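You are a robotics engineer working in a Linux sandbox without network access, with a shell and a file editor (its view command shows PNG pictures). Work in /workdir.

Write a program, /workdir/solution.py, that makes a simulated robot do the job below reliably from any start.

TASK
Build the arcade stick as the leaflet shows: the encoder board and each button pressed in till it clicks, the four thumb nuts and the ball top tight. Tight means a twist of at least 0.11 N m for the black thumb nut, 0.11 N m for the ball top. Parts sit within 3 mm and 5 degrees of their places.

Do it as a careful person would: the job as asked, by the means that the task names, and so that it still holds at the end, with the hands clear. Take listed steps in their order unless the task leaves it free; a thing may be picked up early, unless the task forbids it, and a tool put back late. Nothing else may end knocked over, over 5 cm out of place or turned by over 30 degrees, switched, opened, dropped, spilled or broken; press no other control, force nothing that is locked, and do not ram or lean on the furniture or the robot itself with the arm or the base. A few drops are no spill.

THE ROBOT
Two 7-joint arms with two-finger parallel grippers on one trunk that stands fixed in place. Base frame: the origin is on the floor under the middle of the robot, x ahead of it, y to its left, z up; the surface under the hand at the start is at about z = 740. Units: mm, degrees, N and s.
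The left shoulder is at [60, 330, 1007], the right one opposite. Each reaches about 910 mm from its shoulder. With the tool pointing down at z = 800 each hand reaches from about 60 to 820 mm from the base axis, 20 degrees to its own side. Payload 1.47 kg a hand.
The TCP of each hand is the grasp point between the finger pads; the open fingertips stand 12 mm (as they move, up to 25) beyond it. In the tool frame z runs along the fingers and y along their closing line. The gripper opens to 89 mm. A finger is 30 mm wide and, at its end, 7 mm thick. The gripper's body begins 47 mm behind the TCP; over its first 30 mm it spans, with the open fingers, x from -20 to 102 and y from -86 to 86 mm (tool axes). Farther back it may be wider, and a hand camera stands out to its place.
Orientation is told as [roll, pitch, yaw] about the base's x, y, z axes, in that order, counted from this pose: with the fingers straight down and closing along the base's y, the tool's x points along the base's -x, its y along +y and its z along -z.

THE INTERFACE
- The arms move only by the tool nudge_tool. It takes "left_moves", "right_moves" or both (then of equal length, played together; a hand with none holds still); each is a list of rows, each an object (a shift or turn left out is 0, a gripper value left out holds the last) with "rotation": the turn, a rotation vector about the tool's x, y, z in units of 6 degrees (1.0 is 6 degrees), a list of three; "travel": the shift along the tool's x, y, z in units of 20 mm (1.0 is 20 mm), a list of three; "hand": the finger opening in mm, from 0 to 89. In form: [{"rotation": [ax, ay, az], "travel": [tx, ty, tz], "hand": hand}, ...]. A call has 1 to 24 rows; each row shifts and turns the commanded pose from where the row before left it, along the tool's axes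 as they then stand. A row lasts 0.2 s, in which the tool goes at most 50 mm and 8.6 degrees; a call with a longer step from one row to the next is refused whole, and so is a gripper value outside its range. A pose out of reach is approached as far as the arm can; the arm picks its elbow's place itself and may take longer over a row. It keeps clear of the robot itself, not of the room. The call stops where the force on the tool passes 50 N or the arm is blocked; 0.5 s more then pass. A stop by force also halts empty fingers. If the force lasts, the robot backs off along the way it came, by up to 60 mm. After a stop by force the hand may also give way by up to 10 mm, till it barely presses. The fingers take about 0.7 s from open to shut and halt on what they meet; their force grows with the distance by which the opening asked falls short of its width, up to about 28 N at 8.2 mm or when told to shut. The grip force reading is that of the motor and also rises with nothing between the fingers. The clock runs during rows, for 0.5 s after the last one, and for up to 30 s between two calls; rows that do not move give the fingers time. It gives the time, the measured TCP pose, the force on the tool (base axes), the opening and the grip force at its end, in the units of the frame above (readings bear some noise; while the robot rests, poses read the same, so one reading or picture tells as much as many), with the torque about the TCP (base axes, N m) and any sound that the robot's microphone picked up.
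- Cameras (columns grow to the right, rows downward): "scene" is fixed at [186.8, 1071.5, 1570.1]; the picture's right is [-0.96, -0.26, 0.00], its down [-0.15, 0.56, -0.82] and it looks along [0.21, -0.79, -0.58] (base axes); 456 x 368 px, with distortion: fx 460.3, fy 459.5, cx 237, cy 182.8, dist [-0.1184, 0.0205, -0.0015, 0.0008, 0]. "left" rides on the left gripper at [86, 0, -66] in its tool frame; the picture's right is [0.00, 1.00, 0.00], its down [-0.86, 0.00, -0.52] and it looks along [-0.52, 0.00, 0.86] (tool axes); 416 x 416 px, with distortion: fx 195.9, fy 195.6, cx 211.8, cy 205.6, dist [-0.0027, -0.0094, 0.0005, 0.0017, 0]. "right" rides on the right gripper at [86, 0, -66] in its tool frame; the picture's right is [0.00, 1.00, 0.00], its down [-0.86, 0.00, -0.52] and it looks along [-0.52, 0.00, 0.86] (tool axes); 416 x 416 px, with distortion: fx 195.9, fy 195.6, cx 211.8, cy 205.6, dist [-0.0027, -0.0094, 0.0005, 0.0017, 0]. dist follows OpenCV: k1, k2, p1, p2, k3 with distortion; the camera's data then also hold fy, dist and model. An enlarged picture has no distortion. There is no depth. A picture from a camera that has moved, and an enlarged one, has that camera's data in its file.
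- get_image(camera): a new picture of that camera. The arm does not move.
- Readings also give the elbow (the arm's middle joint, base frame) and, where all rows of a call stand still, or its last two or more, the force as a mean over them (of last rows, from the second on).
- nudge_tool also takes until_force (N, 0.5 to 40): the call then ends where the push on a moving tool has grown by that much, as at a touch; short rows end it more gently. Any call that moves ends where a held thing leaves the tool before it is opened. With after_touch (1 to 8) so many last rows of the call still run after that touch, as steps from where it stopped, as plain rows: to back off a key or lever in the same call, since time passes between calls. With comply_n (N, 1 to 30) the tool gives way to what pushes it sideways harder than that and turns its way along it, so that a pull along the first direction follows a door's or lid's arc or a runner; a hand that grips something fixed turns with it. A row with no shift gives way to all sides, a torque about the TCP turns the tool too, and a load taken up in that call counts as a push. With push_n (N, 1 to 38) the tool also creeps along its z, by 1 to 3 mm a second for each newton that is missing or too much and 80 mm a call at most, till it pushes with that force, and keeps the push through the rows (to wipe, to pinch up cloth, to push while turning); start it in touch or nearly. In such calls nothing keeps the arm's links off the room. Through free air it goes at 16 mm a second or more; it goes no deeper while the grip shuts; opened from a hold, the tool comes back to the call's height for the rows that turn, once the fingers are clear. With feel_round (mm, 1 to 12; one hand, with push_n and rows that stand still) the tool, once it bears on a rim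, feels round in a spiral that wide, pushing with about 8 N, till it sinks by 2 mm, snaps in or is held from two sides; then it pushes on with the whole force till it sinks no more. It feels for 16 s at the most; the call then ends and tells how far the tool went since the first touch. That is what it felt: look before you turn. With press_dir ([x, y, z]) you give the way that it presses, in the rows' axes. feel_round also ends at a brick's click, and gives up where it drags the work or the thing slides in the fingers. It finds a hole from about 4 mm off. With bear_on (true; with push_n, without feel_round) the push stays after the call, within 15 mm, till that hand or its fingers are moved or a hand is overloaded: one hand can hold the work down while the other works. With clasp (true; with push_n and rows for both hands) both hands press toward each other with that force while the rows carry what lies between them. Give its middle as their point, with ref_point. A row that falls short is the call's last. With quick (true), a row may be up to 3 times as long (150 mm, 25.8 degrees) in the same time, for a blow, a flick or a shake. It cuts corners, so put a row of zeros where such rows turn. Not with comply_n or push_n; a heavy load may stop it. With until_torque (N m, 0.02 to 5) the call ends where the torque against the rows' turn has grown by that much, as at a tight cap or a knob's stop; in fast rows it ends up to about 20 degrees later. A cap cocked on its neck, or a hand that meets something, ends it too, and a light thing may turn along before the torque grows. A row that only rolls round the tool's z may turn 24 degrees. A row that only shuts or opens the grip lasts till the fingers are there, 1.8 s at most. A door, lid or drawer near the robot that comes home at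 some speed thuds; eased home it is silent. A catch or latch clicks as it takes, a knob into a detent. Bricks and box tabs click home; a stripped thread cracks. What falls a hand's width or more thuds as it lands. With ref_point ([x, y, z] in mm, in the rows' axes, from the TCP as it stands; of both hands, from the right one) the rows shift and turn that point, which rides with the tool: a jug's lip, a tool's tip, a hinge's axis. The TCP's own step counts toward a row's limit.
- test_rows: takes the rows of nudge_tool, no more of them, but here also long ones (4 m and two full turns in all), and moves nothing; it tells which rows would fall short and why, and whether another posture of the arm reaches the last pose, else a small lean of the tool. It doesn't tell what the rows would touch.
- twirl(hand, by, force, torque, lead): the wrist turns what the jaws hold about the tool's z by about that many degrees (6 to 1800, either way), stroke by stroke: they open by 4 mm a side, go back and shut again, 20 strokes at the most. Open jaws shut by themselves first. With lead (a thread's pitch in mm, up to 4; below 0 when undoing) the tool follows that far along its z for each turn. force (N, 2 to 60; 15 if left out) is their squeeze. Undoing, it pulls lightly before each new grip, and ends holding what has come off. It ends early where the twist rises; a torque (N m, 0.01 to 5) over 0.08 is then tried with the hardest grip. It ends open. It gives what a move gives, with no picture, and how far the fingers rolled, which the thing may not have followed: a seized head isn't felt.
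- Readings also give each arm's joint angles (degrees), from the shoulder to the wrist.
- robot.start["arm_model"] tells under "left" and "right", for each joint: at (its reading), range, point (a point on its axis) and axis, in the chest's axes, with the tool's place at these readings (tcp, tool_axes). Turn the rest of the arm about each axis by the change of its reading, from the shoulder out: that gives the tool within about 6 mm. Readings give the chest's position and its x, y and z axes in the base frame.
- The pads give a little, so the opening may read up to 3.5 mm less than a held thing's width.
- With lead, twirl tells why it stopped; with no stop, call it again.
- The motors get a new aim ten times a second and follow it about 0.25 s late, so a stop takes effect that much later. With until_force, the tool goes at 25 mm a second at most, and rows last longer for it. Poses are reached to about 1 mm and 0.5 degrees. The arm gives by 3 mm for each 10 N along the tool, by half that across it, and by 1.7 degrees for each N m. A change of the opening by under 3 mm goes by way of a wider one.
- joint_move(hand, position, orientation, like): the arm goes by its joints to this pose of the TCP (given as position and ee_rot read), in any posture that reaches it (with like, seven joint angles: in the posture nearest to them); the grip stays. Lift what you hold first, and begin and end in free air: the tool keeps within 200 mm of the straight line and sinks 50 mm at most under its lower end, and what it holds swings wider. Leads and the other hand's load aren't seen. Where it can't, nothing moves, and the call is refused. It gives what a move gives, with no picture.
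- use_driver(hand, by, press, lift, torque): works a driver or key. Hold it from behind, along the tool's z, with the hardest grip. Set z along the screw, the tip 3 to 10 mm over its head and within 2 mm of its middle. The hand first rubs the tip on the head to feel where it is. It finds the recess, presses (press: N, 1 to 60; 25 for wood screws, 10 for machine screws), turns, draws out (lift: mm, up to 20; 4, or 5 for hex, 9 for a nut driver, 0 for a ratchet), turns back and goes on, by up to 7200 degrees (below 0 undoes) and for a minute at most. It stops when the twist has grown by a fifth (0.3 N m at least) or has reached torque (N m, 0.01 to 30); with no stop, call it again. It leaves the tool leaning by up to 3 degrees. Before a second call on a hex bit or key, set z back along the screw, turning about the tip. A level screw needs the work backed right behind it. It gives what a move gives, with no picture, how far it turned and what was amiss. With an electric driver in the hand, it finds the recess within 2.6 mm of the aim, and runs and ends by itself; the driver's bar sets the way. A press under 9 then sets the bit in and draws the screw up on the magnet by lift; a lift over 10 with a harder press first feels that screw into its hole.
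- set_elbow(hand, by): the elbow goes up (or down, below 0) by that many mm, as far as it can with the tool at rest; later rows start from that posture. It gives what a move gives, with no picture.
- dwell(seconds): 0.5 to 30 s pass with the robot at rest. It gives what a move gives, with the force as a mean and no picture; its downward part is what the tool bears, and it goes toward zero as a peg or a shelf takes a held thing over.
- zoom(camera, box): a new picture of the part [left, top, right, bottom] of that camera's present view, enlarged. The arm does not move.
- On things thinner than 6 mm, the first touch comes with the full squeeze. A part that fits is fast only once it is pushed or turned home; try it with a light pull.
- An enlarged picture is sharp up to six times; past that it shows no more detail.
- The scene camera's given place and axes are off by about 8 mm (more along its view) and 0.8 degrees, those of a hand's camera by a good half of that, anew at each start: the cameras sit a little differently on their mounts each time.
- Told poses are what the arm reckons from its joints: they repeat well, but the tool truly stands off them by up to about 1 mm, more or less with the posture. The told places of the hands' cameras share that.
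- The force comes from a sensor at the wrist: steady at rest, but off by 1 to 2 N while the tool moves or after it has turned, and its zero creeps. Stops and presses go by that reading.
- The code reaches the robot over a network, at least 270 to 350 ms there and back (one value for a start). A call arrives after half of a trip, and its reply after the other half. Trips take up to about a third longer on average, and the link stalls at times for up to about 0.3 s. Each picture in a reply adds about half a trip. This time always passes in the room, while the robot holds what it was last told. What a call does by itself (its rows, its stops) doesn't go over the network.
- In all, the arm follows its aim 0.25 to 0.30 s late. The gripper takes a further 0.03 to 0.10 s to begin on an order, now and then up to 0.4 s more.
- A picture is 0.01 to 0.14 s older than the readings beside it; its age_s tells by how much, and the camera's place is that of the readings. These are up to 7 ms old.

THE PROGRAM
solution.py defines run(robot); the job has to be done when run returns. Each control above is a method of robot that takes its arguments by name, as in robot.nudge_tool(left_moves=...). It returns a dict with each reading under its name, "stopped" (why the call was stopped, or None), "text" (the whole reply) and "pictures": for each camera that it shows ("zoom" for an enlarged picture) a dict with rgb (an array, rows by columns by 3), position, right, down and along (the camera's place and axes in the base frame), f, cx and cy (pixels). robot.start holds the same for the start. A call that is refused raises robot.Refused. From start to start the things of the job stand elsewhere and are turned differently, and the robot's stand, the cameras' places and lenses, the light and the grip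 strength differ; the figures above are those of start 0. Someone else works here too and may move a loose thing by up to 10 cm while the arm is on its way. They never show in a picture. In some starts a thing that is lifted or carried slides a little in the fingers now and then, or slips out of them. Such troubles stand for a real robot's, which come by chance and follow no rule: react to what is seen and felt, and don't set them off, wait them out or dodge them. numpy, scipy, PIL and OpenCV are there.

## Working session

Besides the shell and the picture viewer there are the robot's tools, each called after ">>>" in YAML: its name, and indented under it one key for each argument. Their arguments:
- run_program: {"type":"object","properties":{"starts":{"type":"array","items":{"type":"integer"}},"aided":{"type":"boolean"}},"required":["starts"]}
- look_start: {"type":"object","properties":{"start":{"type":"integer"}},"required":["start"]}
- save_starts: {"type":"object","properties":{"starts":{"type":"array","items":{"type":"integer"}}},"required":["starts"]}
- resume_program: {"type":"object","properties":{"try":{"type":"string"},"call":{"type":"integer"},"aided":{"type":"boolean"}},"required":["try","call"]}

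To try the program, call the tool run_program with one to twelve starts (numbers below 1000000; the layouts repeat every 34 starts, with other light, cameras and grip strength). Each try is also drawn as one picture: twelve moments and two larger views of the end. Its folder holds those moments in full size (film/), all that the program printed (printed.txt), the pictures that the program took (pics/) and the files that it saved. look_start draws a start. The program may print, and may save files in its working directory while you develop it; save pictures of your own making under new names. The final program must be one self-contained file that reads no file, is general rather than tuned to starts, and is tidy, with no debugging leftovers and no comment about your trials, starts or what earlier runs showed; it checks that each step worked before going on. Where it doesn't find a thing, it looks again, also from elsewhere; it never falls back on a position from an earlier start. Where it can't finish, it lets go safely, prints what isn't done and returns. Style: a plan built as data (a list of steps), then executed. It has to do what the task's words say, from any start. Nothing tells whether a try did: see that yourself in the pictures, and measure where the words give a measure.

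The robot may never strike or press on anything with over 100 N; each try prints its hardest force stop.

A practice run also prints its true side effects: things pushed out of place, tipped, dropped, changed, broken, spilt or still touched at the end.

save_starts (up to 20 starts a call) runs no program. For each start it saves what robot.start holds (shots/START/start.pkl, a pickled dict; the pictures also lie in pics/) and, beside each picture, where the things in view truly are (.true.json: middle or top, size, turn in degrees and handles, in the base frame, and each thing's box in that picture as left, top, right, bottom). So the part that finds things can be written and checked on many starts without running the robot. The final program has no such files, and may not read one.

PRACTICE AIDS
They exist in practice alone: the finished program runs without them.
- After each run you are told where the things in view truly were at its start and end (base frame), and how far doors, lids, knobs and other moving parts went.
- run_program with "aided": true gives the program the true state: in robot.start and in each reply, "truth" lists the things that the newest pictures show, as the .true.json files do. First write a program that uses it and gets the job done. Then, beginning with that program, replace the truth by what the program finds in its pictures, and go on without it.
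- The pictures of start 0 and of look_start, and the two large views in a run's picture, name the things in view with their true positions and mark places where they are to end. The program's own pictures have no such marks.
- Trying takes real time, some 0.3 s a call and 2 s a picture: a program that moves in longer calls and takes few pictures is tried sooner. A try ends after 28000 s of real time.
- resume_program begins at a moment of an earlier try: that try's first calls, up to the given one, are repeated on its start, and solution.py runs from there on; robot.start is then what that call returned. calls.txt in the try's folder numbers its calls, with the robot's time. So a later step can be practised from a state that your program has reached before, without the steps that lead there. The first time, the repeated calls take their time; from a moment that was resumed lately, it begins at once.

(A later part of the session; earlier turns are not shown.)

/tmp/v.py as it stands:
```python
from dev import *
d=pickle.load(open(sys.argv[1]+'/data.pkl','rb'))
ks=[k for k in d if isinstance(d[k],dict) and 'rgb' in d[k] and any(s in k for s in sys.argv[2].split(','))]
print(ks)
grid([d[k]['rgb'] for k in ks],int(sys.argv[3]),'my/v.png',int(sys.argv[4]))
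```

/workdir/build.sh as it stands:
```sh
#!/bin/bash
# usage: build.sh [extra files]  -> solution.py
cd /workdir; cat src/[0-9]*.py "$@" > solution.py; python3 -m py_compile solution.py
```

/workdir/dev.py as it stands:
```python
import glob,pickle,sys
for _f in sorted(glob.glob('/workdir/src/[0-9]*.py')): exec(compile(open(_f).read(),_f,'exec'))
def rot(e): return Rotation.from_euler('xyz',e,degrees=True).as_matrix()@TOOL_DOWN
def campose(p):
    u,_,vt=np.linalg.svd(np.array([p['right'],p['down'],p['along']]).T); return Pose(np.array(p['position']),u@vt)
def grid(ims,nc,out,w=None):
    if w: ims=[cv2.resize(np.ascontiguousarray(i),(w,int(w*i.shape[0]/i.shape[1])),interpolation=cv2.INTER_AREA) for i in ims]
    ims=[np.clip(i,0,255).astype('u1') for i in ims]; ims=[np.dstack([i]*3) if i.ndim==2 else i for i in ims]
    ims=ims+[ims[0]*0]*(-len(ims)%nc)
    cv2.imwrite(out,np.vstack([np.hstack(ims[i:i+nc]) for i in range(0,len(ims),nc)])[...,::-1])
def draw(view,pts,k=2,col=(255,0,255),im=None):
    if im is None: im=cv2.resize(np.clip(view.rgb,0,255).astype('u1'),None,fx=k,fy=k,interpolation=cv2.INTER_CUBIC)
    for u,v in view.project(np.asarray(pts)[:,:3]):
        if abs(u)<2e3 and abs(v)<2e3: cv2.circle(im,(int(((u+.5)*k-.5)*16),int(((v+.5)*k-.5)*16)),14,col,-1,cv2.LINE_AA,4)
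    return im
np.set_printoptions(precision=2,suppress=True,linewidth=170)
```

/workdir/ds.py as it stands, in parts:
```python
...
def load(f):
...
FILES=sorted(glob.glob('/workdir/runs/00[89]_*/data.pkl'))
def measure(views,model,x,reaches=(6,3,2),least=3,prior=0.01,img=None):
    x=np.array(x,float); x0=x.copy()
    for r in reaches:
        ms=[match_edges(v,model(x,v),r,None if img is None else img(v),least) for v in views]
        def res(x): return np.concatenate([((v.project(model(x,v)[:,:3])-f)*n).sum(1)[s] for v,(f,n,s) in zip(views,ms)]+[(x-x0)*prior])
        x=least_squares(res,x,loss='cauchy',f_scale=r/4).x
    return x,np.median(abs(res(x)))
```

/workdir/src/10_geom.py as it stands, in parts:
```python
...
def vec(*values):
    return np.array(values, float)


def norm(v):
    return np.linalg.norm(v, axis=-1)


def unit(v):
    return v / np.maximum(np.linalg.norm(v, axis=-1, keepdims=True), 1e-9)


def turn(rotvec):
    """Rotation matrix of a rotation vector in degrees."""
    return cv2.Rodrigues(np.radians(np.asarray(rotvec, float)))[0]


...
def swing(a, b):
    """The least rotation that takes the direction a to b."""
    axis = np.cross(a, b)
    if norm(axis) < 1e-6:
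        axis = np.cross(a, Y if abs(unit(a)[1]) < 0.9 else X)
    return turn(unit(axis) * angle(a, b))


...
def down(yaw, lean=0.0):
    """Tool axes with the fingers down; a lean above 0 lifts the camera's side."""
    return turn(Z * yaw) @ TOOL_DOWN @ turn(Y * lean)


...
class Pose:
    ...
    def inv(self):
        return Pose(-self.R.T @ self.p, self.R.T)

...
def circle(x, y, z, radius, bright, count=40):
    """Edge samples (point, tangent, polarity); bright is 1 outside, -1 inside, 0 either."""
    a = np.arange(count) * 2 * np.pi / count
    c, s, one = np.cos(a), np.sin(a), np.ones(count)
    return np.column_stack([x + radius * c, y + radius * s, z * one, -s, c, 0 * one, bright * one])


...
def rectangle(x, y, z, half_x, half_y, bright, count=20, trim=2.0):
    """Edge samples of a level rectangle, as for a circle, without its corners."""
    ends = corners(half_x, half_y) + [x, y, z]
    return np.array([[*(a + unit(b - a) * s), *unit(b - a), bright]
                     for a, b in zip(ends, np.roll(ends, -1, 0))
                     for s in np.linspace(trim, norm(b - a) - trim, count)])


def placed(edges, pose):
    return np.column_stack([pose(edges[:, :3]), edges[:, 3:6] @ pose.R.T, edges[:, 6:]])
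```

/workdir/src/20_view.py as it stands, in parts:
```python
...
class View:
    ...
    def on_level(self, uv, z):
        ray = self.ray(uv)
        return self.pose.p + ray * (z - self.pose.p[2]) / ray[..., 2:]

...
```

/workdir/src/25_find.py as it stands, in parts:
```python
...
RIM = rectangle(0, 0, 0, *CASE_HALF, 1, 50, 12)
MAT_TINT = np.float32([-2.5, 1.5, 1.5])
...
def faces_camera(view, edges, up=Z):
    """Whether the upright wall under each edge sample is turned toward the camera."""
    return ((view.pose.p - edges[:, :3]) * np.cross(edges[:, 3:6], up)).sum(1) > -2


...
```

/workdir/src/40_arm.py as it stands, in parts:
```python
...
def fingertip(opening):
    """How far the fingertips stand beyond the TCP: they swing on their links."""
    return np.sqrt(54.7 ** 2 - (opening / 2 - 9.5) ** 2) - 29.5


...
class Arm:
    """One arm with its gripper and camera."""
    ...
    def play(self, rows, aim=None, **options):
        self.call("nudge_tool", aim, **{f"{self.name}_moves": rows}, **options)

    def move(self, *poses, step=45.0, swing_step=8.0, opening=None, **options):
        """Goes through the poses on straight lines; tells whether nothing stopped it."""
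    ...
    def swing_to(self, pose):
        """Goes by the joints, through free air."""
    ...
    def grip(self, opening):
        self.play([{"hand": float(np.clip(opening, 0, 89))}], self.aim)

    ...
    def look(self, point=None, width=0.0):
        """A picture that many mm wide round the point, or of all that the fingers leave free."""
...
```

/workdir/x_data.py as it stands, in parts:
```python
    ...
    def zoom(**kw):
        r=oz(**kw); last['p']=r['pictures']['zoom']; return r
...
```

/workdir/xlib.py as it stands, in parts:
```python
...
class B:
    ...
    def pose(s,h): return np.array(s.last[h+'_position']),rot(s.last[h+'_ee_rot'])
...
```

View /workdir/my/v.png

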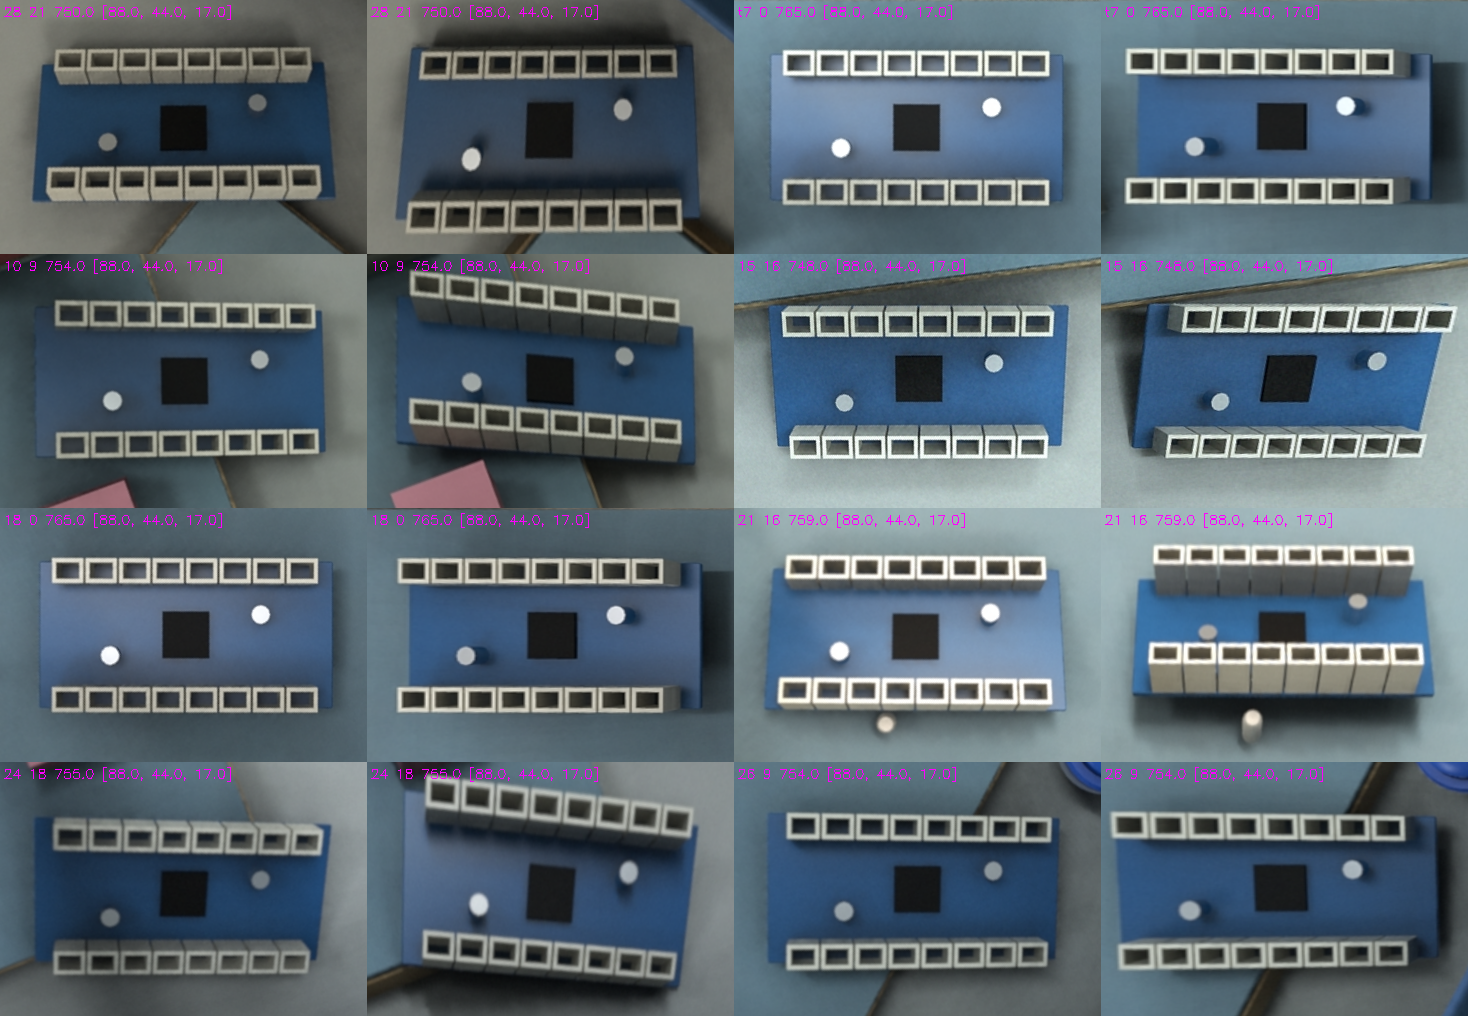

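```bash
cd /workdir && cat > /tmp/g3.py <<'E'
from ds import *
out={}
def add(k,x): out.setdefault(k,[]).append(np.r_[x[0],x[1]])
H=[(-78,-4.6,12),(-62,61,12),(-28,61,12)]+[(u,v,15.2) for u,v in [(-14,-39.6),(-14,-0.7),(23,-25.4),(23,13.4),(60,-25.4),(60,13.4),(97,-31),(97,8)]]+[(a*118,b*73,2.4) for a in (1,-1) for b in (1,-1)]
for f in FILES:
    d,V=load(f); c=d['left_case']; sel=lambda s:[v for k,v in V.items() if s in k]
    pt=[t for t in d['truth'] if 'panel' in t['name']][0]; c=Pose(vec(pt['centre'][0]+25,pt['centre'][1]-290,805.5))
    add('seat x y z half',measure(sel('seat')+sel('left_cal'),lambda x,v:placed(rectangle(x[0],x[1],x[2],x[3],x[3],-1),c),[-4.6,78,-33,29.5]))
    add('sock x y1 y2 z r rin',measure(sel('socket')+sel('left_cal'),lambda x,v:placed(np.vstack([circle(x[0],y,x[3],r,b) for y in x[1:3] for r,b in ((x[4],-1),)]),c),[0,-6,-78,-41,5]))
    add('wall in',measure(sel('left_cal'),lambda x,v:(lambda e:e[faces_camera(v,placed(RIM,c))])(placed(rectangle(0,0,0,x[0],x[1],-1,50,30),c)),[81,126]))
    P=Pose(vec(*pt['centre'][:2],0))
    def pm(x,v): return placed(np.vstack([rectangle(x[0],x[1],x[2],x[3],x[4],-1,30,12)]+[circle(x[0]+h[0],x[1]+h[1],x[2],h[2],1) for h in x[5:].reshape(-1,3)]),P)
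    add('panel',measure(sel('panel'),pm,np.r_[0,0,776,130,85,np.ravel(H)],(3,2)))
    vs=sel('unit'); t=vs[0].truth; z0=t['centre'][2]-46
    add('lever dx dy dyaw z half',measure(vs,lambda x,v:placed(rectangle(0,0,x[3],x[4],x[4],0),Pose(vec(t['centre'][0]+x[0],t['centre'][1]+x[1],z0),turn(Z*(t['yaw']+x[2])))),[0,0,0,46,26]))
    vs=sel('washer'); t=vs[0].truth
    add('washer dx dy z r',measure(vs,lambda x,v:circle(t['centre'][0]+x[0],t['centre'][1]+x[1],x[2],x[3],1),[0,0,765,21],img=lambda v:v.rgb@MAT_TINT))
    vs=sel('board'); t=vs[0].truth
    if not t['tilt']:
        B=lambda x:Pose(vec(t['centre'][0]+x[0],t['centre'][1]+x[1],0),turn(Z*t['yaw']))
        add('conn dx dy z hx y hy',measure(vs,lambda x,v:placed(np.vstack([rectangle(0,s*x[4],x[2],x[3],x[5],-1,20,1) for s in (1,-1)]),B(x)),[0,0,773.5,38,18.5,3.5]))
        add('chip',measure(vs,lambda x,v:placed(rectangle(0,0,x[2],x[3],x[3],1),B(x)),[0,0,764,7]))
        add('pcb',measure(vs,lambda x,v:(lambda e:np.r_[e[20:40],e[60:]])(placed(rectangle(0,0,x[2],x[3],14,1),B(x))),[0,0,763,44],img=lambda v:v.rgb[...,1]*3-v.rgb[...,2]*3))
    vs=sel('red'); p=vs[0].at
    def ball(x,v):
        D=x[:3]-v.pose.p; n=norm(D); return placed(circle(0,0,0,x[3]*n/np.sqrt(n*n-x[3]**2),1),Pose(x[:3],swing(Z,-D)))
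    add('ball',measure(vs,ball,[*p,17.5],(16,8,3,2),img=lambda v:v.rgb[...,1]-v.rgb[...,0]))
for k,x in out.items():
    x=np.array(x); print(k,np.median(x,0),'sd',x.std(0)[:8])
print(np.array(out['ball']))
E
python3 /tmp/g3.py
```

```text
Traceback (most recent call last):
  File "/tmp/g3.py", line 10, in <module>
    add('wall in',measure(sel('left_cal'),lambda x,v:(lambda e:e[faces_camera(v,placed(RIM,c))])(placed(rectangle(0,0,0,x[0],x[1],-1,50,30),c)),[81,126]))
                  ~~~~~~~^^^^^^^^^^^^^^^^^^^^^^^^^^^^^^^^^^^^^^^^^^^^^^^^^^^^^^^^^^^^^^^^^^^^^^^^^^^^^^^^^^^^^^^^^^^^^^^^^^^^^^^^^^^^^^^^^^^^^^^^^^^^^^^^
  File "/workdir/ds.py", line 20, in measure
    ms=[match_edges(v,model(x,v),r,None if img is None else img(v),least) for v in views]
        ~~~~~~~~~~~^^^^^^^^^^^^^^^^^^^^^^^^^^^^^^^^^^^^^^^^^^^^^^^^^^^^^^
  File "/workdir/src/20_view.py", line 56, in match_edges
    profile = sample(view.gray if image is None else image, uv[:, None] + normal[:, None] * steps[:, None])
  File "/workdir/src/20_view.py", line 11, in sample
    out = cv2.remap(image, flat, None, cv2.INTER_LINEAR, borderMode=cv2.BORDER_REPLICATE)
cv2.error: OpenCV(4.12.0) /io/opencv/modules/imgproc/src/imgwarp.cpp:1703: error: (-215:Assertion failed) !_map1.empty() in function 'remap'
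```

```bash
cd /workdir && sed -i '/wall in/d' /tmp/g3.py && python3 /tmp/g3.py
```

```text
seat x y z half [ -4.32  77.61 -32.92  30.04   0.24] sd [0.22 0.43 0.43 0.06 0.08]
sock x y1 y2 z r rin [ -0.3   -6.28 -78.33 -41.55   5.04   0.22] sd [0.29 0.41 0.47 0.4  0.1  0.06]
panel [  -0.11   -0.05  775.93  130.08   85.11  -78.02   -3.99   11.67  -61.99   62.05   11.96  -28.07   61.97   11.98  -14.04  -38.9    14.91  -14.04   -0.01   14.96   22.91
  -24.93   14.92   22.94   14.01   14.96   59.93  -24.97   14.91   59.86   14.01   14.95   96.99  -31.01   15.     97.04    8.01   15.04  117.97   73.03    2.32  117.94
  -73.13    2.25 -118.03   72.94    2.37 -118.11  -73.18    2.26    0.13] sd [0.31 0.35 0.55 0.2  0.18 0.15 0.21 0.13]
lever dx dy dyaw z half [-0.14 -0.12 -0.15 44.63 26.23  0.11] sd [0.52 0.48 0.25 1.81 0.21 0.04]
washer dx dy z r [ -0.18  -0.33 766.2   20.93   0.18] sd [0.54 0.4  0.35 0.06 0.04]
ball [ 337.09 -244.    768.31   17.27    0.3 ] sd [108.18 123.88   0.61   0.07   0.08]
conn dx dy z hx y hy [ -0.08  -0.18 774.27  38.08  18.48   3.58   0.27] sd [0.03 0.51 0.2  0.03 0.02 0.01 0.03]
chip [ -0.09  -0.12 764.92   7.05   0.31] sd [0.05 0.49 0.22 0.01 0.05]
pcb [  1.86  -0.11 763.97  44.18   0.12] sd [1.83 0.5  0.13 0.04 0.02]
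[[ 241.79 -263.42  767.31   17.36    0.35]
 [ 334.55 -185.    769.5    17.17    0.19]
 [ 567.69 -322.19  768.29   17.39    0.32]
 [ 339.62 -142.85  768.27   17.2     0.31]
 [ 455.   -277.57  768.33   17.31    0.15]
 [ 306.1   100.49  768.74   17.25    0.3 ]
 [ 468.   -233.8   768.55   17.24    0.41]
 [ 247.49 -254.2   767.71   17.3     0.28]]
```

```bash
cd /workdir
cat > /tmp/g4.py <<'E'
from ds import *
d,V=load(FILES[1])
for t in d['truth']: print(t['name'],t['centre'],t['tilt'],t['size'])
v=V['right_sur1']; print(v.on_level(vec(1066-832,1110-832),775))
E
python3 /tmp/g4.py
cat > xbase.py <<'E'

import pickle
class Ex:
    def __init__(s,robot):
        s.robot=robot; s.out={}; s.f=open('log.txt','w'); s.L,s.R=Arm(robot,'left'),Arm(robot,'right'); s.n=0
        class P:
            def __getattr__(_,k):
                if k in('start','Refused'): return getattr(robot,k)
                def f(**kw):
                    s.last=getattr(robot,k)(**kw); s.n+=1; return s.last
                return f
        s.P=s.L.robot=s.R.robot=P()
    def log(s,a,tag):
        extra=[l for l in a.text.split('\n') if l.strip() and not l.startswith(('left_','right_','chest','time_s'))]
        print(s.n,s.last.get('time_s'),tag,a.pose.p.round(1),'F',a.force.round(1),'T',a.torque.round(2),'w',a.opening,' | '.join(extra),file=s.f,flush=True)
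    def shot(s,a,name,*args):
        v=a.look(*(args or (a.pose(Z*25),120))); s.out[name]=dict(s.last['pictures']['zoom'],arm=a.name,tcp=(a.pose.p,a.pose.R),opening=a.opening,truth=s.last.get('truth')); s.save(); return v
    def scene(s,name,p,half=38):
        c=s.robot.start['pictures']['scene']; d=np.array(p)-c['position']; z=d@c['along']; u=int(d@c['right']/z*c['f']+c['cx']); v=int(d@c['down']/z*c['f']+c['cy'])
        r=s.P.zoom(camera='scene',box=[u-half,v-half,u+half,v+half]); s.out[name]=dict(r['pictures']['zoom'],truth=r.get('truth')); s.out[name]['rgb']=cv2.resize(np.array(s.out[name]['rgb']),(416,416)); s.save()
        for t in r.get('truth') or []:
            if norm((np.array(t['centre'])-p)[:2])<25: print('   truth',name,t['name'],t['centre'],t['yaw'],t['tilt'],file=s.f)
    def save(s): pickle.dump(s.out,open('data.pkl','wb'))
    def park(s,a): a.swing_to(Pose(vec(380,a.side*470,1040),down(180)))
    def over(s,a,pose,z=960): a.swing_to(Pose(vec(*pose.p[:2],z),pose.R))
    def up(s,a,z=960): a.move(Pose(vec(*a.aim.p[:2],z),a.aim.R))
    def pick(s,a,name,tip,yaw,w,extra=14):
        g=Pose(vec(*tip)+Z*fingertip(w),down(yaw)); a.grip(w+extra); s.over(a,g); a.move(g+Z*25); a.move(g,step=5,until_force=5); s.log(a,name+' down')
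        a.grip(0); s.log(a,'gripped'); a.move(g+Z*25,step=8); s.up(a); s.log(a,'lifted'); return g
E
cat > x1.py <<'E'

def run(robot):
    E=Ex(robot); L,R=E.L,E.R; c=vec(433,55,805.5); E.park(L)
    a=R; E.pick(a,'board',(536,-275,765),90,44)
    g=Pose(vec(433,13,790.3),down(90)); E.over(a,g); a.move(g+Z*15); E.shot(a,'board_hover')
    a.move(g+Z*-3,step=1,until_force=3); E.log(a,'touch')
    for f in (8,14,20,28,36):
        a.play([{}]*4,push_n=f); E.log(a,f'push {f}')
        if 'click' in a.text: break
    a.grip(56); E.shot(a,'board_in'); E.up(a); E.scene('board_s',g.p)
    E.pick(a,'lever',(520,-175,785),208,52)
    g=Pose(vec(429,133,785+7+fingertip(52)),down(180)); E.over(a,g); a.move(g+Z*25); E.shot(a,'lever_hover',a.pose(Z*30),160)
    a.move(g+Z*-8,step=2,until_force=4); E.log(a,'touch'); a.play([{}]*3,push_n=8); E.log(a,'push'); a.grip(64); E.up(a); E.park(a); E.scene('lever_s',g.p)
    a=L; Rm=down(180,45); w=70; corner=vec(-15,0,fingertip(w))
    pan=Pose(vec(408,345,776)); g=Pose(pan([-14,-50,-7.5])-Rm@corner,Rm)
    a.grip(82); E.over(a,g); a.move(g+Z*20); E.shot(a,'panel_hover',a.pose(Z*20),170); a.move(g,step=2,until_force=4); E.log(a,'panel down')
    a.grip(0); E.log(a,'grip'); E.shot(a,'panel_grip',a.pose(Z*20),170); a.move(g+Z*10,step=3); E.log(a,'lift'); E.shot(a,'panel_lift',a.pose(Z*20),170); E.scene('panel_lift_s',pan.p,70)
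    hold=g.inv@pan; goal=Pose(c+Z*3,turn(Z*-90))@hold.inv
    a.move(g+Z*100,step=15); a.move(goal+Z*68,step=15,swing_step=4); E.log(a,'over'); E.shot(a,'panel_over',a.pose(Z*20),250); E.scene('panel_over_s',c+Z*50,70)
    a.move(goal+Z*18,step=4,until_force=3); E.log(a,'near'); E.shot(a,'panel_near',a.pose(Z*20),250)
    a.move(goal+Z*-2,step=1,until_force=3); E.log(a,'touch'); a.grip(82); a.move(a.aim+Z*20,step=5); E.up(a); E.scene('panel_s',c,70)
    a.swing_to(Pose(c+[-80,0,200],down(180,13))); E.shot(a,'panel_in',c,320)
E
./build.sh xbase.py x1.py
```

```text
lever unit [520.0, -175.0, 797.0] 0 [52.0, 52.0, 92.0]
button panel [408.0, 345.0, 774.0] 0 [260.0, 170.0, 3.0]
shaft sleeve [320.0, 176.0, 767.0] 0 [14.0, 14.0, 33.0]
dust washer [286.0, -55.0, 764.0] 0 [42.0, 42.0, 2.0]
encoder board [536.0, -275.0, 765.0] 0 [88.0, 44.0, 17.0]
black thumb nut [320.0, 234.0, 758.0] 0 [16.0, 16.0, 14.0]
black thumb nut [224.0, -78.0, 747.0] 0 [16.0, 16.0, 14.0]
black thumb nut [243.0, 245.0, 758.0] 0 [16.0, 16.0, 14.0]
black thumb nut [252.0, 128.0, 758.0] 0 [16.0, 16.0, 14.0]
large button [397.0, -375.0, 753.0] 0 [33.0, 33.0, 26.0]
large button [547.0, -394.0, 753.0] 180 [33.0, 33.0, 26.0]
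large button [399.0, -177.0, 764.0] 0 [33.0, 33.0, 26.0]
large button [461.0, -250.0, 764.0] 0 [33.0, 33.0, 26.0]
large button [620.0, -328.0, 753.0] 0 [33.0, 33.0, 26.0]
large button [621.0, -227.0, 753.0] 0 [33.0, 33.0, 26.0]
large button [247.0, -331.0, 764.0] 0 [33.0, 33.0, 26.0]
[ 295.2  -241.46  775.  ]
```

>>> run_program:
  starts: [7]
  aided: true

```text
start 7: the program crashed; ended at 72 s after 38 calls; force stops 0; side effects: none; picture: runs/010_start7/film.png
truly, at the start (base frame, mm): lever unit middle [520.0, -175.0, 797.0], turned -62.0 degrees; button panel middle [408.0, 345.0, 774.0], turned 0.0 degrees; shaft sleeve middle [320.0, 176.0, 767.0], turned -134.0 degrees; dust washer middle [286.0, -55.0, 764.0], turned -90.0 degrees; encoder board middle [536.0, -275.0, 765.0], turned -90.0 degrees; black thumb nut middle [320.0, 234.0, 758.0], turned 172.0 degrees; black thumb nut middle [224.0, -78.0, 747.0], turned 140.0 degrees; black thumb nut middle [243.0, 245.0, 758.0], turned -67.0 degrees; black thumb nut middle [252.0, 128.0, 758.0], turned 109.0 degrees; large button middle [397.0, -375.0, 753.0], turned -31.0 degrees; large button middle [547.0, -394.0, 753.0], turned 78.0 degrees; large button middle [399.0, -177.0, 764.0], turned 15.0 degrees; large button middle [461.0, -250.0, 764.0], turned -19.0 degrees; large button middle [620.0, -328.0, 753.0], turned 85.0 degrees; large button middle [621.0, -227.0, 753.0], turned 81.0 degrees; large button middle [247.0, -331.0, 764.0], turned 156.0 degrees
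truly, at the end (base frame, mm): lever unit middle [429.0, 134.0, 802.0], turned -90.0 degrees; button panel middle [408.0, 345.0, 774.0], turned 0.0 degrees; shaft sleeve middle [320.0, 176.0, 767.0], turned -134.0 degrees; dust washer middle [286.0, -55.0, 764.0], turned -90.0 degrees; encoder board middle [433.0, 13.0, 767.0], turned -90.0 degrees; black thumb nut middle [320.0, 234.0, 758.0], turned 172.0 degrees; black thumb nut middle [224.0, -78.0, 747.0], turned 140.0 degrees; black thumb nut middle [243.0, 245.0, 758.0], turned -67.0 degrees; black thumb nut middle [252.0, 128.0, 758.0], turned 109.0 degrees; large button middle [397.0, -375.0, 753.0], turned -31.0 degrees; large button middle [547.0, -394.0, 753.0], turned 78.0 degrees; large button middle [399.0, -177.0, 764.0], turned 15.0 degrees; large button middle [461.0, -250.0, 764.0], turned -19.0 degrees; large button middle [620.0, -328.0, 753.0], turned 85.0 degrees; large button middle [621.0, -227.0, 753.0], turned 81.0 degrees; large button middle [247.0, -331.0, 764.0], turned 156.0 degrees
Traceback (most recent call last):
  File "solution.py", line 474, in run
    a.grip(82); E.over(a,g); a.move(g+Z*20); E.shot(a,'panel_hover',a.pose(Z*20),170); a.move(g,step=2,until_force=4); E.log(a,'panel down')
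                ~~~~~~^^^^^
  File "solution.py", line 454, in over
    def over(s,a,pose,z=960): a.swing_to(Pose(vec(*pose.p[:2],z),pose.R))
                              ~~~~~~~~~~^^^^^^^^^^^^^^^^^^^^^^^^^^^^^^^^^
  File "solution.py", line 353, in swing_to
    raise Trouble("a pose is out of reach")
<run_path>.Trouble: a pose is out of reach
```

```bash
cd /workdir && cat runs/010_start7/log.txt; tail -4 runs/010_start7/calls.txt | cut -c1-150; python3 -c "
import pickle;s=pickle.load(open('shots/7/start.pkl','rb'));print(s['arm_model']['left']['range'])"
cat > x2.py <<'E'

def run(robot):
    E=Ex(robot); L,R=E.L,E.R; c=vec(433,55,805.5)
    a=L; Rm=down(-69.3,45); w=12; corner=vec(-15,0,fingertip(w))
    pan=Pose(vec(408,345,776)); g=Pose(pan([4.5,7,-7.5])-Rm@corner,Rm)
    a.grip(28); E.over(a,g); a.move(g+Z*20); E.shot(a,'panel_hover',a.pose(Z*20),170); a.move(g,step=2,until_force=4); E.log(a,'panel down')
    a.grip(0); E.log(a,'grip'); E.shot(a,'panel_grip',a.pose(Z*20),170); a.move(g+Z*10,step=3); E.log(a,'lift'); E.shot(a,'panel_lift',a.pose(Z*20),170); E.scene('panel_lift_s',pan.p,70)
    hold=g.inv@pan; goal=Pose(c+Z*3,turn(Z*-90))@hold.inv
    a.move(g+Z*100,step=15); a.move(goal+Z*68,step=15,swing_step=4); E.log(a,'over'); E.shot(a,'panel_over',a.pose(Z*20),170); E.scene('panel_over_s',c+Z*50,70)
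    a.move(goal+Z*18,step=4,until_force=3); E.log(a,'near'); E.shot(a,'panel_near',a.pose(Z*20),350)
    a.move(goal+Z*-2,step=1,until_force=3); E.log(a,'touch'); a.grip(28); a.move(a.aim+Z*20,step=5); E.up(a); E.scene('panel_s',c,70)
    a.swing_to(Pose(c+[-80,0,200],down(180,13))); E.shot(a,'panel_in',c,320)
E
./build.sh xbase.py x2.py
```

```text
5 10.9 board down [ 536.2 -275.4  788.6] F [-0.3  0.   0.2] T [ 0.01 -0.04  0.  ] w 57.9 right joints allow a turn about the tool's z of: [120.0, -310.0]
6 13.0 gripped [ 536.4 -275.3  788.9] F [-0.1  0.   0.2] T [ 0.   -0.01  0.  ] w 44.2 right joints allow a turn about the tool's z of: [120.0, -310.0]
8 16.4 lifted [ 535.2 -274.7  959.6] F [-0.1 -0.2 -0.4] T [ 0.04 -0.02 -0.01] w 44.2 right joints allow a turn about the tool's z of: [70.0, -270.0]
12 26.6 touch [433.2  12.9 789.7] F [ 0.9 -0.2 -1.9] T [ 0.06  0.33 -0.01] w 44.2 right joints allow a turn about the tool's z of: [80.0, -350.0] | heard: snap | stopped in row 18 (right hand): the force on the tool changed by as much as was asked; the commanded pose now lies on the row's line, as far along as the tool got
13 28.3 push 8 [433.2  12.9 789.7] F [-3.7 -4.2  9.5] T [-0.05  0.39 -0.02] w 44.2 right joints allow a turn about the tool's z of: [80.0, -350.0]
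14 30.0 push 14 [433.2  12.9 789.7] F [-5.7 -5.7 14. ] T [-0.12  0.35  0.02] w 44.2 right joints allow a turn about the tool's z of: [80.0, -350.0]
15 31.7 push 20 [433.2  12.9 789.7] F [-7.8 -7.8 19.5] T [-0.2   0.36 -0.01] w 44.2 right joints allow a turn about the tool's z of: [80.0, -350.0]
16 33.5 push 28 [433.1  13.5 788.2] F [-11.3 -10.9  27.4] T [-0.22  0.35  0.  ] w 44.2 right joints allow a turn about the tool's z of: [80.0, -350.0]
17 35.2 push 36 [433.2  13.9 787.2] F [-14.6 -13.8  35.9] T [-0.29  0.43 -0.01] w 44.2 right joints allow a turn about the tool's z of: [80.0, -350.0]
   truth board_s encoder board [433.0, 13.0, 767.0] -90.0 0
25 48.6 lever down [ 520.5 -175.1  807.9] F [-0.3  0.4  0.2] T [-0.07 -0.05  0.  ] w 65.9 right joints allow a turn about the tool's z of: [220.0, -200.0]
26 50.6 gripped [ 520.1 -174.8  808.1] F [-0.4  0.4  0.2] T [-0.06 -0.07  0.  ] w 51.8 right joints allow a turn about the tool's z of: [220.0, -200.0]
28 53.8 lifted [ 520.3 -174.9  958.9] F [-0.3 -0.4 -2.1] T [ 0.05 -0.05 -0.01] w 51.8 right joints allow a turn about the tool's z of: [180.0, -160.0]
32 62.3 touch [429.6 133.5 813.3] F [0.  0.3 0.2] T [-0.08 -0.02  0.  ] w 51.8 right joints allow a turn about the tool's z of: [150.0, -260.0] | stopped in row 16 (right hand): the force on the tool changed by as much as was asked; the commanded pose now lies on the row's line, as far along as the tool got
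33 63.9 push [429.6 133.7 813.2] F [-2.4 -2.5  7. ] T [-0.24  0.01  0.02] w 51.8 right joints allow a turn about the tool's z of: [150.0, -260.0]
   truth lever_s lever unit [429.0, 134.0, 802.0] -90.0 0
35 67.4 s nudge_tool
36 70.1 s joint_move
37 70.5 s zoom
38 71.9 s nudge_tool
[[-175.0, 175.0], [-116.0, 118.0], [-175.0, 175.0], [-3.0, 181.0], [-175.0, 175.0], [-95.0, 178.0], [-175.0, 175.0]]
```

>>> resume_program:
  try: "010_start7"
  call: 38
  aided: true

```text
start 7: the program crashed; ended at 80 s after 3 calls; force stops 0; side effects: none; picture: runs/011_start7/film.png
truly, at the start (base frame, mm): lever unit middle [520.0, -175.0, 797.0], turned -62.0 degrees; button panel middle [408.0, 345.0, 774.0], turned 0.0 degrees; shaft sleeve middle [320.0, 176.0, 767.0], turned -134.0 degrees; dust washer middle [286.0, -55.0, 764.0], turned -90.0 degrees; encoder board middle [536.0, -275.0, 765.0], turned -90.0 degrees; black thumb nut middle [320.0, 234.0, 758.0], turned 172.0 degrees; black thumb nut middle [224.0, -78.0, 747.0], turned 140.0 degrees; black thumb nut middle [243.0, 245.0, 758.0], turned -67.0 degrees; black thumb nut middle [252.0, 128.0, 758.0], turned 109.0 degrees; large button middle [397.0, -375.0, 753.0], turned -31.0 degrees; large button middle [547.0, -394.0, 753.0], turned 78.0 degrees; large button middle [399.0, -177.0, 764.0], turned 15.0 degrees; large button middle [461.0, -250.0, 764.0], turned -19.0 degrees; large button middle [620.0, -328.0, 753.0], turned 85.0 degrees; large button middle [621.0, -227.0, 753.0], turned 81.0 degrees; large button middle [247.0, -331.0, 764.0], turned 156.0 degrees
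truly, at the end (base frame, mm): lever unit middle [429.0, 134.0, 802.0], turned -90.0 degrees; button panel middle [408.0, 345.0, 774.0], turned 0.0 degrees; shaft sleeve middle [320.0, 176.0, 767.0], turned -134.0 degrees; dust washer middle [286.0, -55.0, 764.0], turned -90.0 degrees; encoder board middle [433.0, 13.0, 767.0], turned -90.0 degrees; black thumb nut middle [320.0, 234.0, 758.0], turned 172.0 degrees; black thumb nut middle [224.0, -78.0, 747.0], turned 140.0 degrees; black thumb nut middle [243.0, 245.0, 758.0], turned -67.0 degrees; black thumb nut middle [252.0, 128.0, 758.0], turned 109.0 degrees; large button middle [397.0, -375.0, 753.0], turned -31.0 degrees; large button middle [547.0, -394.0, 753.0], turned 78.0 degrees; large button middle [399.0, -177.0, 764.0], turned 15.0 degrees; large button middle [461.0, -250.0, 764.0], turned -19.0 degrees; large button middle [620.0, -328.0, 753.0], turned 85.0 degrees; large button middle [621.0, -227.0, 753.0], turned 81.0 degrees; large button middle [247.0, -331.0, 764.0], turned 156.0 degrees
Traceback (most recent call last):
  File "solution.py", line 464, in run
    a.grip(28); E.over(a,g); a.move(g+Z*20); E.shot(a,'panel_hover',a.pose(Z*20),170); a.move(g,step=2,until_force=4); E.log(a,'panel down')
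                                             ~~~~~~^^^^^^^^^^^^^^^^^^^^^^^^^^^^^^^^^^
  File "solution.py", line 446, in shot
    v=a.look(*(args or (a.pose(Z*25),120))); s.out[name]=dict(s.last['pictures']['zoom'],arm=a.name,tcp=(a.pose.p,a.pose.R),opening=a.opening,truth=s.last.get('truth')); s.save(); return v
  File "solution.py", line 376, in look
    lens = self.robot.start["pictures"][self.name]
           ~~~~~~~~~~~~~~~~~~~~~~~~~~~~^^^^^^^^^^^
KeyError: 'left'
```

```bash
cd /workdir && python3 - <<'E'
s=open('xbase.py').read()
s=s.replace("        s.robot=robot; s.out={};","""        pics=robot.start.setdefault('pictures',{})
        for k in('left','right'): pics.setdefault(k,dict(rgb=np.zeros((416,416,3)),f=195.9,cx=211.8,cy=205.6))
        pics.setdefault('scene',dict(position=vec(186.8,1071.5,1570.1),right=vec(-.965,-.26,0),down=vec(-.15,.56,-.82),along=vec(.21,-.79,-.58),f=460,cx=237,cy=183))
        s.robot=robot; s.out={};""")
s=s.replace("'chest','time_s')","'chest','time_s','left joints','right joints')").replace("' | '.join(extra)","' | '.join(extra).replace('; the commanded pose now lies on the row\\'s line, as far along as the tool got','').replace('the force on the tool changed by as much as was asked','UF')")
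open('xbase.py','w').write(s)
E
./build.sh xbase.py x2.py
```

```text
(no output)
```

>>> resume_program:
  try: "010_start7"
  call: 38
  aided: true

```text
start 7: the program ran to its end; ended at 113 s after 23 calls; force stops 0; side effects: none; picture: runs/012_start7/film.png
truly, at the start (base frame, mm): lever unit middle [520.0, -175.0, 797.0], turned -62.0 degrees; button panel middle [408.0, 345.0, 774.0], turned 0.0 degrees; shaft sleeve middle [320.0, 176.0, 767.0], turned -134.0 degrees; dust washer middle [286.0, -55.0, 764.0], turned -90.0 degrees; encoder board middle [536.0, -275.0, 765.0], turned -90.0 degrees; black thumb nut middle [320.0, 234.0, 758.0], turned 172.0 degrees; black thumb nut middle [224.0, -78.0, 747.0], turned 140.0 degrees; black thumb nut middle [243.0, 245.0, 758.0], turned -67.0 degrees; black thumb nut middle [252.0, 128.0, 758.0], turned 109.0 degrees; large button middle [397.0, -375.0, 753.0], turned -31.0 degrees; large button middle [547.0, -394.0, 753.0], turned 78.0 degrees; large button middle [399.0, -177.0, 764.0], turned 15.0 degrees; large button middle [461.0, -250.0, 764.0], turned -19.0 degrees; large button middle [620.0, -328.0, 753.0], turned 85.0 degrees; large button middle [621.0, -227.0, 753.0], turned 81.0 degrees; large button middle [247.0, -331.0, 764.0], turned 156.0 degrees
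truly, at the end (base frame, mm): lever unit middle [429.0, 134.0, 802.0], turned -90.0 degrees; button panel middle [408.0, 345.0, 774.0], turned 2.0 degrees; shaft sleeve middle [320.0, 176.0, 767.0], turned -134.0 degrees; dust washer middle [286.0, -55.0, 764.0], turned -90.0 degrees; encoder board middle [433.0, 13.0, 767.0], turned -90.0 degrees; black thumb nut middle [320.0, 234.0, 758.0], turned 172.0 degrees; black thumb nut middle [224.0, -78.0, 747.0], turned 140.0 degrees; black thumb nut middle [243.0, 245.0, 758.0], turned -67.0 degrees; black thumb nut middle [252.0, 128.0, 758.0], turned 109.0 degrees; large button middle [397.0, -375.0, 753.0], turned -31.0 degrees; large button middle [547.0, -394.0, 753.0], turned 78.0 degrees; large button middle [399.0, -177.0, 764.0], turned 15.0 degrees; large button middle [461.0, -250.0, 764.0], turned -19.0 degrees; large button middle [620.0, -328.0, 753.0], turned 85.0 degrees; large button middle [621.0, -227.0, 753.0], turned 81.0 degrees; large button middle [247.0, -331.0, 764.0], turned 156.0 degrees
```

```bash
cd /workdir && cp /tmp/v.py v.py; head -8 runs/012_start7/log.txt; python3 v.py runs/012_start7 hover,grip,lift 4 400
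```

```text
5 82.8 panel down [414.5 345.2 797.3] F [-0.1 -0.2 -0.1] T [ 0.03  0.   -0.01] w 27.5 
6 84.1 grip [414.9 345.6 799.1] F [-1.7  0.8  5.1] T [ 0.1   0.02 -0.12] w 9.6 
8 86.5 lift [414.5 345.7 805.5] F [-0.2 -0.4 -0.4] T [ 0.07 -0.01 -0.03] w 0.0 stopped in row 4 (left hand): the held thing left the tool; the commanded pose is now the measured one
   truth panel_lift_s button panel [408.0, 345.0, 774.0] 2.0 0
12 95.3 over [432.6  47.4 897.6] F [-1.1  0.3 -0.2] T [-0.04 -0.14 -0.06] w 0.0 
15 99.9 near [433.2  47.5 847.7] F [0.6 0.1 0.5] T [-0.02  0.11  0.  ] w 0.0 
17 105.4 touch [433.1  47.7 828.3] F [ 0.2 -0.2 -0.3] T [0.03 0.   0.02] w 0.0 
['panel_hover', 'panel_grip', 'panel_lift', 'panel_lift_s']
```

View /workdir/my/v.png

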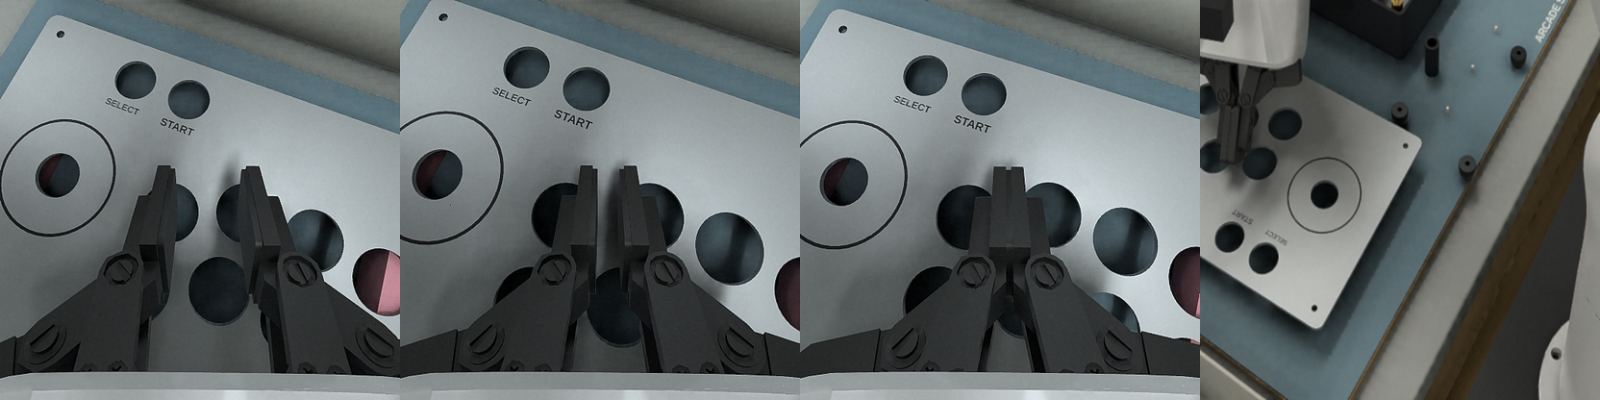

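```bash
cd /workdir && cat > x2.py <<'E'

def run(robot):
    E=Ex(robot); L,R=E.L,E.R; c=vec(433,55,805.5); pan=Pose(vec(408,345,776))
    a=L; a.grip(0); g=Pose(pan([-45,20,fingertip(0)]),down(180)); E.over(a,g); a.move(g+Z*5); a.move(g+Z*-5,step=.5,until_force=2); E.log(a,'flat %.1f'%(a.pose.p[2]-g.p[2])); a.move(g+Z*25)
    w=72; a.grip(w)
    g=Pose(pan([-45,0,fingertip(w)]),down(180)); a.move(g+Z*5); a.move(g+Z*-5,step=.5,until_force=2); E.log(a,'flat72 %.1f'%(a.pose.p[2]-g.p[2])); a.move(g+Z*25)
    for yaw,lean in [(0,0),(11,0),(22,0),(33,0),(45,0),(0,8),(0,15),(0,30),(0,45)]:
        Rm=down(90+yaw,lean); g=Pose(pan([97,8,0])-Rm@vec(0,np.sign(-Rm[0,1])*(w/2+3.25),fingertip(w)),Rm)
        if lean: g=g+unit(Rm[:,0]*[1,1,0])*(15*np.cos(np.radians(lean))-15+30*np.sin(np.radians(lean))**2)
        a.move(g+Z*25); a.move(g+Z*5); a.move(g+Z*-6,step=.5,until_force=2); E.log(a,f'{yaw} {lean} %.1f'%(a.pose.p[2]-g.p[2]))
        a.play([{}]*8,push_n=6,comply_n=1); E.log(a,f'   push %s'%(a.pose.p-g.p).round(1))
        if yaw in(0,45): E.shot(a,f'p{yaw}_{lean}',pan([97,8,0]),80)
        a.move(g+Z*25,step=4)
    E.scene('s',pan.p,70)
E
./build.sh xbase.py x2.py
```

```text
(no output)
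```

>>> resume_program:
  try: "010_start7"
  call: 38
  aided: true

```text
start 7: the program ran to its end; ended at 188 s after 61 calls; force stops 0; side effects: none; picture: runs/013_start7/film.png
truly, at the start (base frame, mm): lever unit middle [520.0, -175.0, 797.0], turned -62.0 degrees; button panel middle [408.0, 345.0, 774.0], turned 0.0 degrees; shaft sleeve middle [320.0, 176.0, 767.0], turned -134.0 degrees; dust washer middle [286.0, -55.0, 764.0], turned -90.0 degrees; encoder board middle [536.0, -275.0, 765.0], turned -90.0 degrees; black thumb nut middle [320.0, 234.0, 758.0], turned 172.0 degrees; black thumb nut middle [224.0, -78.0, 747.0], turned 140.0 degrees; black thumb nut middle [243.0, 245.0, 758.0], turned -67.0 degrees; black thumb nut middle [252.0, 128.0, 758.0], turned 109.0 degrees; large button middle [397.0, -375.0, 753.0], turned -31.0 degrees; large button middle [547.0, -394.0, 753.0], turned 78.0 degrees; large button middle [399.0, -177.0, 764.0], turned 15.0 degrees; large button middle [461.0, -250.0, 764.0], turned -19.0 degrees; large button middle [620.0, -328.0, 753.0], turned 85.0 degrees; large button middle [621.0, -227.0, 753.0], turned 81.0 degrees; large button middle [247.0, -331.0, 764.0], turned 156.0 degrees
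truly, at the end (base frame, mm): lever unit middle [429.0, 134.0, 802.0], turned -90.0 degrees; button panel middle [408.0, 343.0, 774.0], turned -1.0 degrees; shaft sleeve middle [320.0, 176.0, 767.0], turned -134.0 degrees; dust washer middle [286.0, -55.0, 764.0], turned -90.0 degrees; encoder board middle [433.0, 13.0, 767.0], turned -90.0 degrees; black thumb nut middle [320.0, 234.0, 758.0], turned 172.0 degrees; black thumb nut middle [224.0, -78.0, 747.0], turned 140.0 degrees; black thumb nut middle [243.0, 245.0, 758.0], turned -67.0 degrees; black thumb nut middle [252.0, 128.0, 758.0], turned 109.0 degrees; large button middle [397.0, -375.0, 753.0], turned -31.0 degrees; large button middle [547.0, -394.0, 753.0], turned 78.0 degrees; large button middle [399.0, -177.0, 764.0], turned 15.0 degrees; large button middle [461.0, -250.0, 764.0], turned -19.0 degrees; large button middle [247.0, -331.0, 764.0], turned 156.0 degrees; large button middle [404.0, -305.0, 764.0], turned -57.0 degrees; small button middle [308.0, -370.0, 753.0], turned 139.0 degrees
```

```bash
cd /workdir && R=$(ls -d runs/*|tail -1); cut -c1-170 $R/log.txt; python3 v.py $R p 6 260
```

```text
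4 80.2 flat 0.1 [362.9 365.3 800.5] F [0.3 0.5 0.7] T [-0.06  0.04  0.  ] w 0.0 stopped in row 12 (left hand): UF
8 87.3 flat72 -0.1 [363.  344.5 794.3] F [ 0.  -0.2 -0.1] T [0.03 0.   0.  ] w 72.0 stopped in row 12 (left hand): UF
12 96.3 0 0 -0.3 [544.6 354.  794.1] F [-0.2  0.1  0.4] T [-0.02 -0.01  0.  ] w 72.3 stopped in row 13 (left hand): UF
13 98.8    push [ 0.5  1.1 -1.7] [544.7 354.1 792.7] F [-0.5  0.8  4.7] T [ 0.01  0.15 -0.01] w 73.0 
18 106.6 11 0 -0.2 [542.5 360.1 794.2] F [0.3 0.2 1.1] T [-0.04  0.08  0.01] w 72.3 stopped in row 7 (left hand): UF
19 109.1    push [-0.1 -0.1 -3.8] [543.4 360.4 790.6] F [0.4 0.8 4.3] T [-0.08  0.25 -0.01] w 73.0 
23 116.6 22 0 -0.2 [540.3 367.4 794.2] F [ 0.  -0.3  0.8] T [0.03 0.01 0.  ] w 72.3 stopped in row 9 (left hand): UF
24 119.2    push [-0.6 -0.  -3.4] [540.8 367.7 791. ] F [-0.4  0.8  3.9] T [-0.08  0.16 -0.03] w 73.0 
28 126.8 33 0 -0.1 [536.6 374.3 794.3] F [-0.1 -0.2  0.7] T [ 0.    0.04 -0.01] w 72.3 stopped in row 9 (left hand): UF
29 129.3    push [-1.6 -0.4 -2. ] [536.3 374.  792.4] F [-1.2  0.1  5.6] T [-0.06  0.21 -0.01] w 73.3 
33 136.4 45 0 0.1 [531.9 380.8 794.5] F [0.1 0.  0.6] T [-0.02  0.03  0.01] w 72.3 stopped in row 7 (left hand): UF
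34 139.0    push [-0.1  0.2 -1.1] [532.7 381.  793.3] F [-0.3  0.   5.1] T [-0.12  0.24  0.  ] w 73.0 
39 148.0 0 8 -2.2 [542.5 354.7 792. ] F [-0.3  0.2  0.5] T [-0.03  0.    0.01] w 72.3 stopped in row 11 (left hand): UF
40 150.6    push [-2.  -0.2 -4.1] [542.3 354.9 790.1] F [-1.1  0.1  5.9] T [-0.04  0.18 -0.03] w 73.3 
45 158.7 0 15 -1.1 [543.4 355.5 792.6] F [-0.1  0.2 -0.1] T [-0.03 -0.02  0.02] w 72.3 stopped in row 10 (left hand): UF
46 161.2    push [-0.5 -1.5 -4.7] [543.8 354.8 789. ] F [-0.6  1.   5.5] T [-0.03  0.23 -0.02] w 73.0 
51 169.7 0 30 -2.4 [543.4 354.7 789.5] F [0.3 0.1 0. ] T [-0.01  0.04 -0.04] w 72.3 stopped in row 11 (left hand): UF
52 172.2    push [-0.5 -4.3 -5.7] [543.7 352.4 786.2] F [-0.7  1.4  4.4] T [-0.06  0.2  -0.06] w 73.0 
57 181.3 0 45 -2.6 [543.  354.4 786.4] F [-0.2 -0.3 -0.2] T [ 0.03  0.02 -0.02] w 72.3 stopped in row 13 (left hand): UF
58 183.8    push [-1.  -6.1 -4.1] [543.2 349.3 784.9] F [0.2 1.6 4.2] T [-0.01  0.22 -0.13] w 73.0 
   truth s button panel [408.0, 343.0, 774.0] -1.0 0
['p0_0', 'p45_0', 'p0_8', 'p0_15', 'p0_30', 'p0_45']
```

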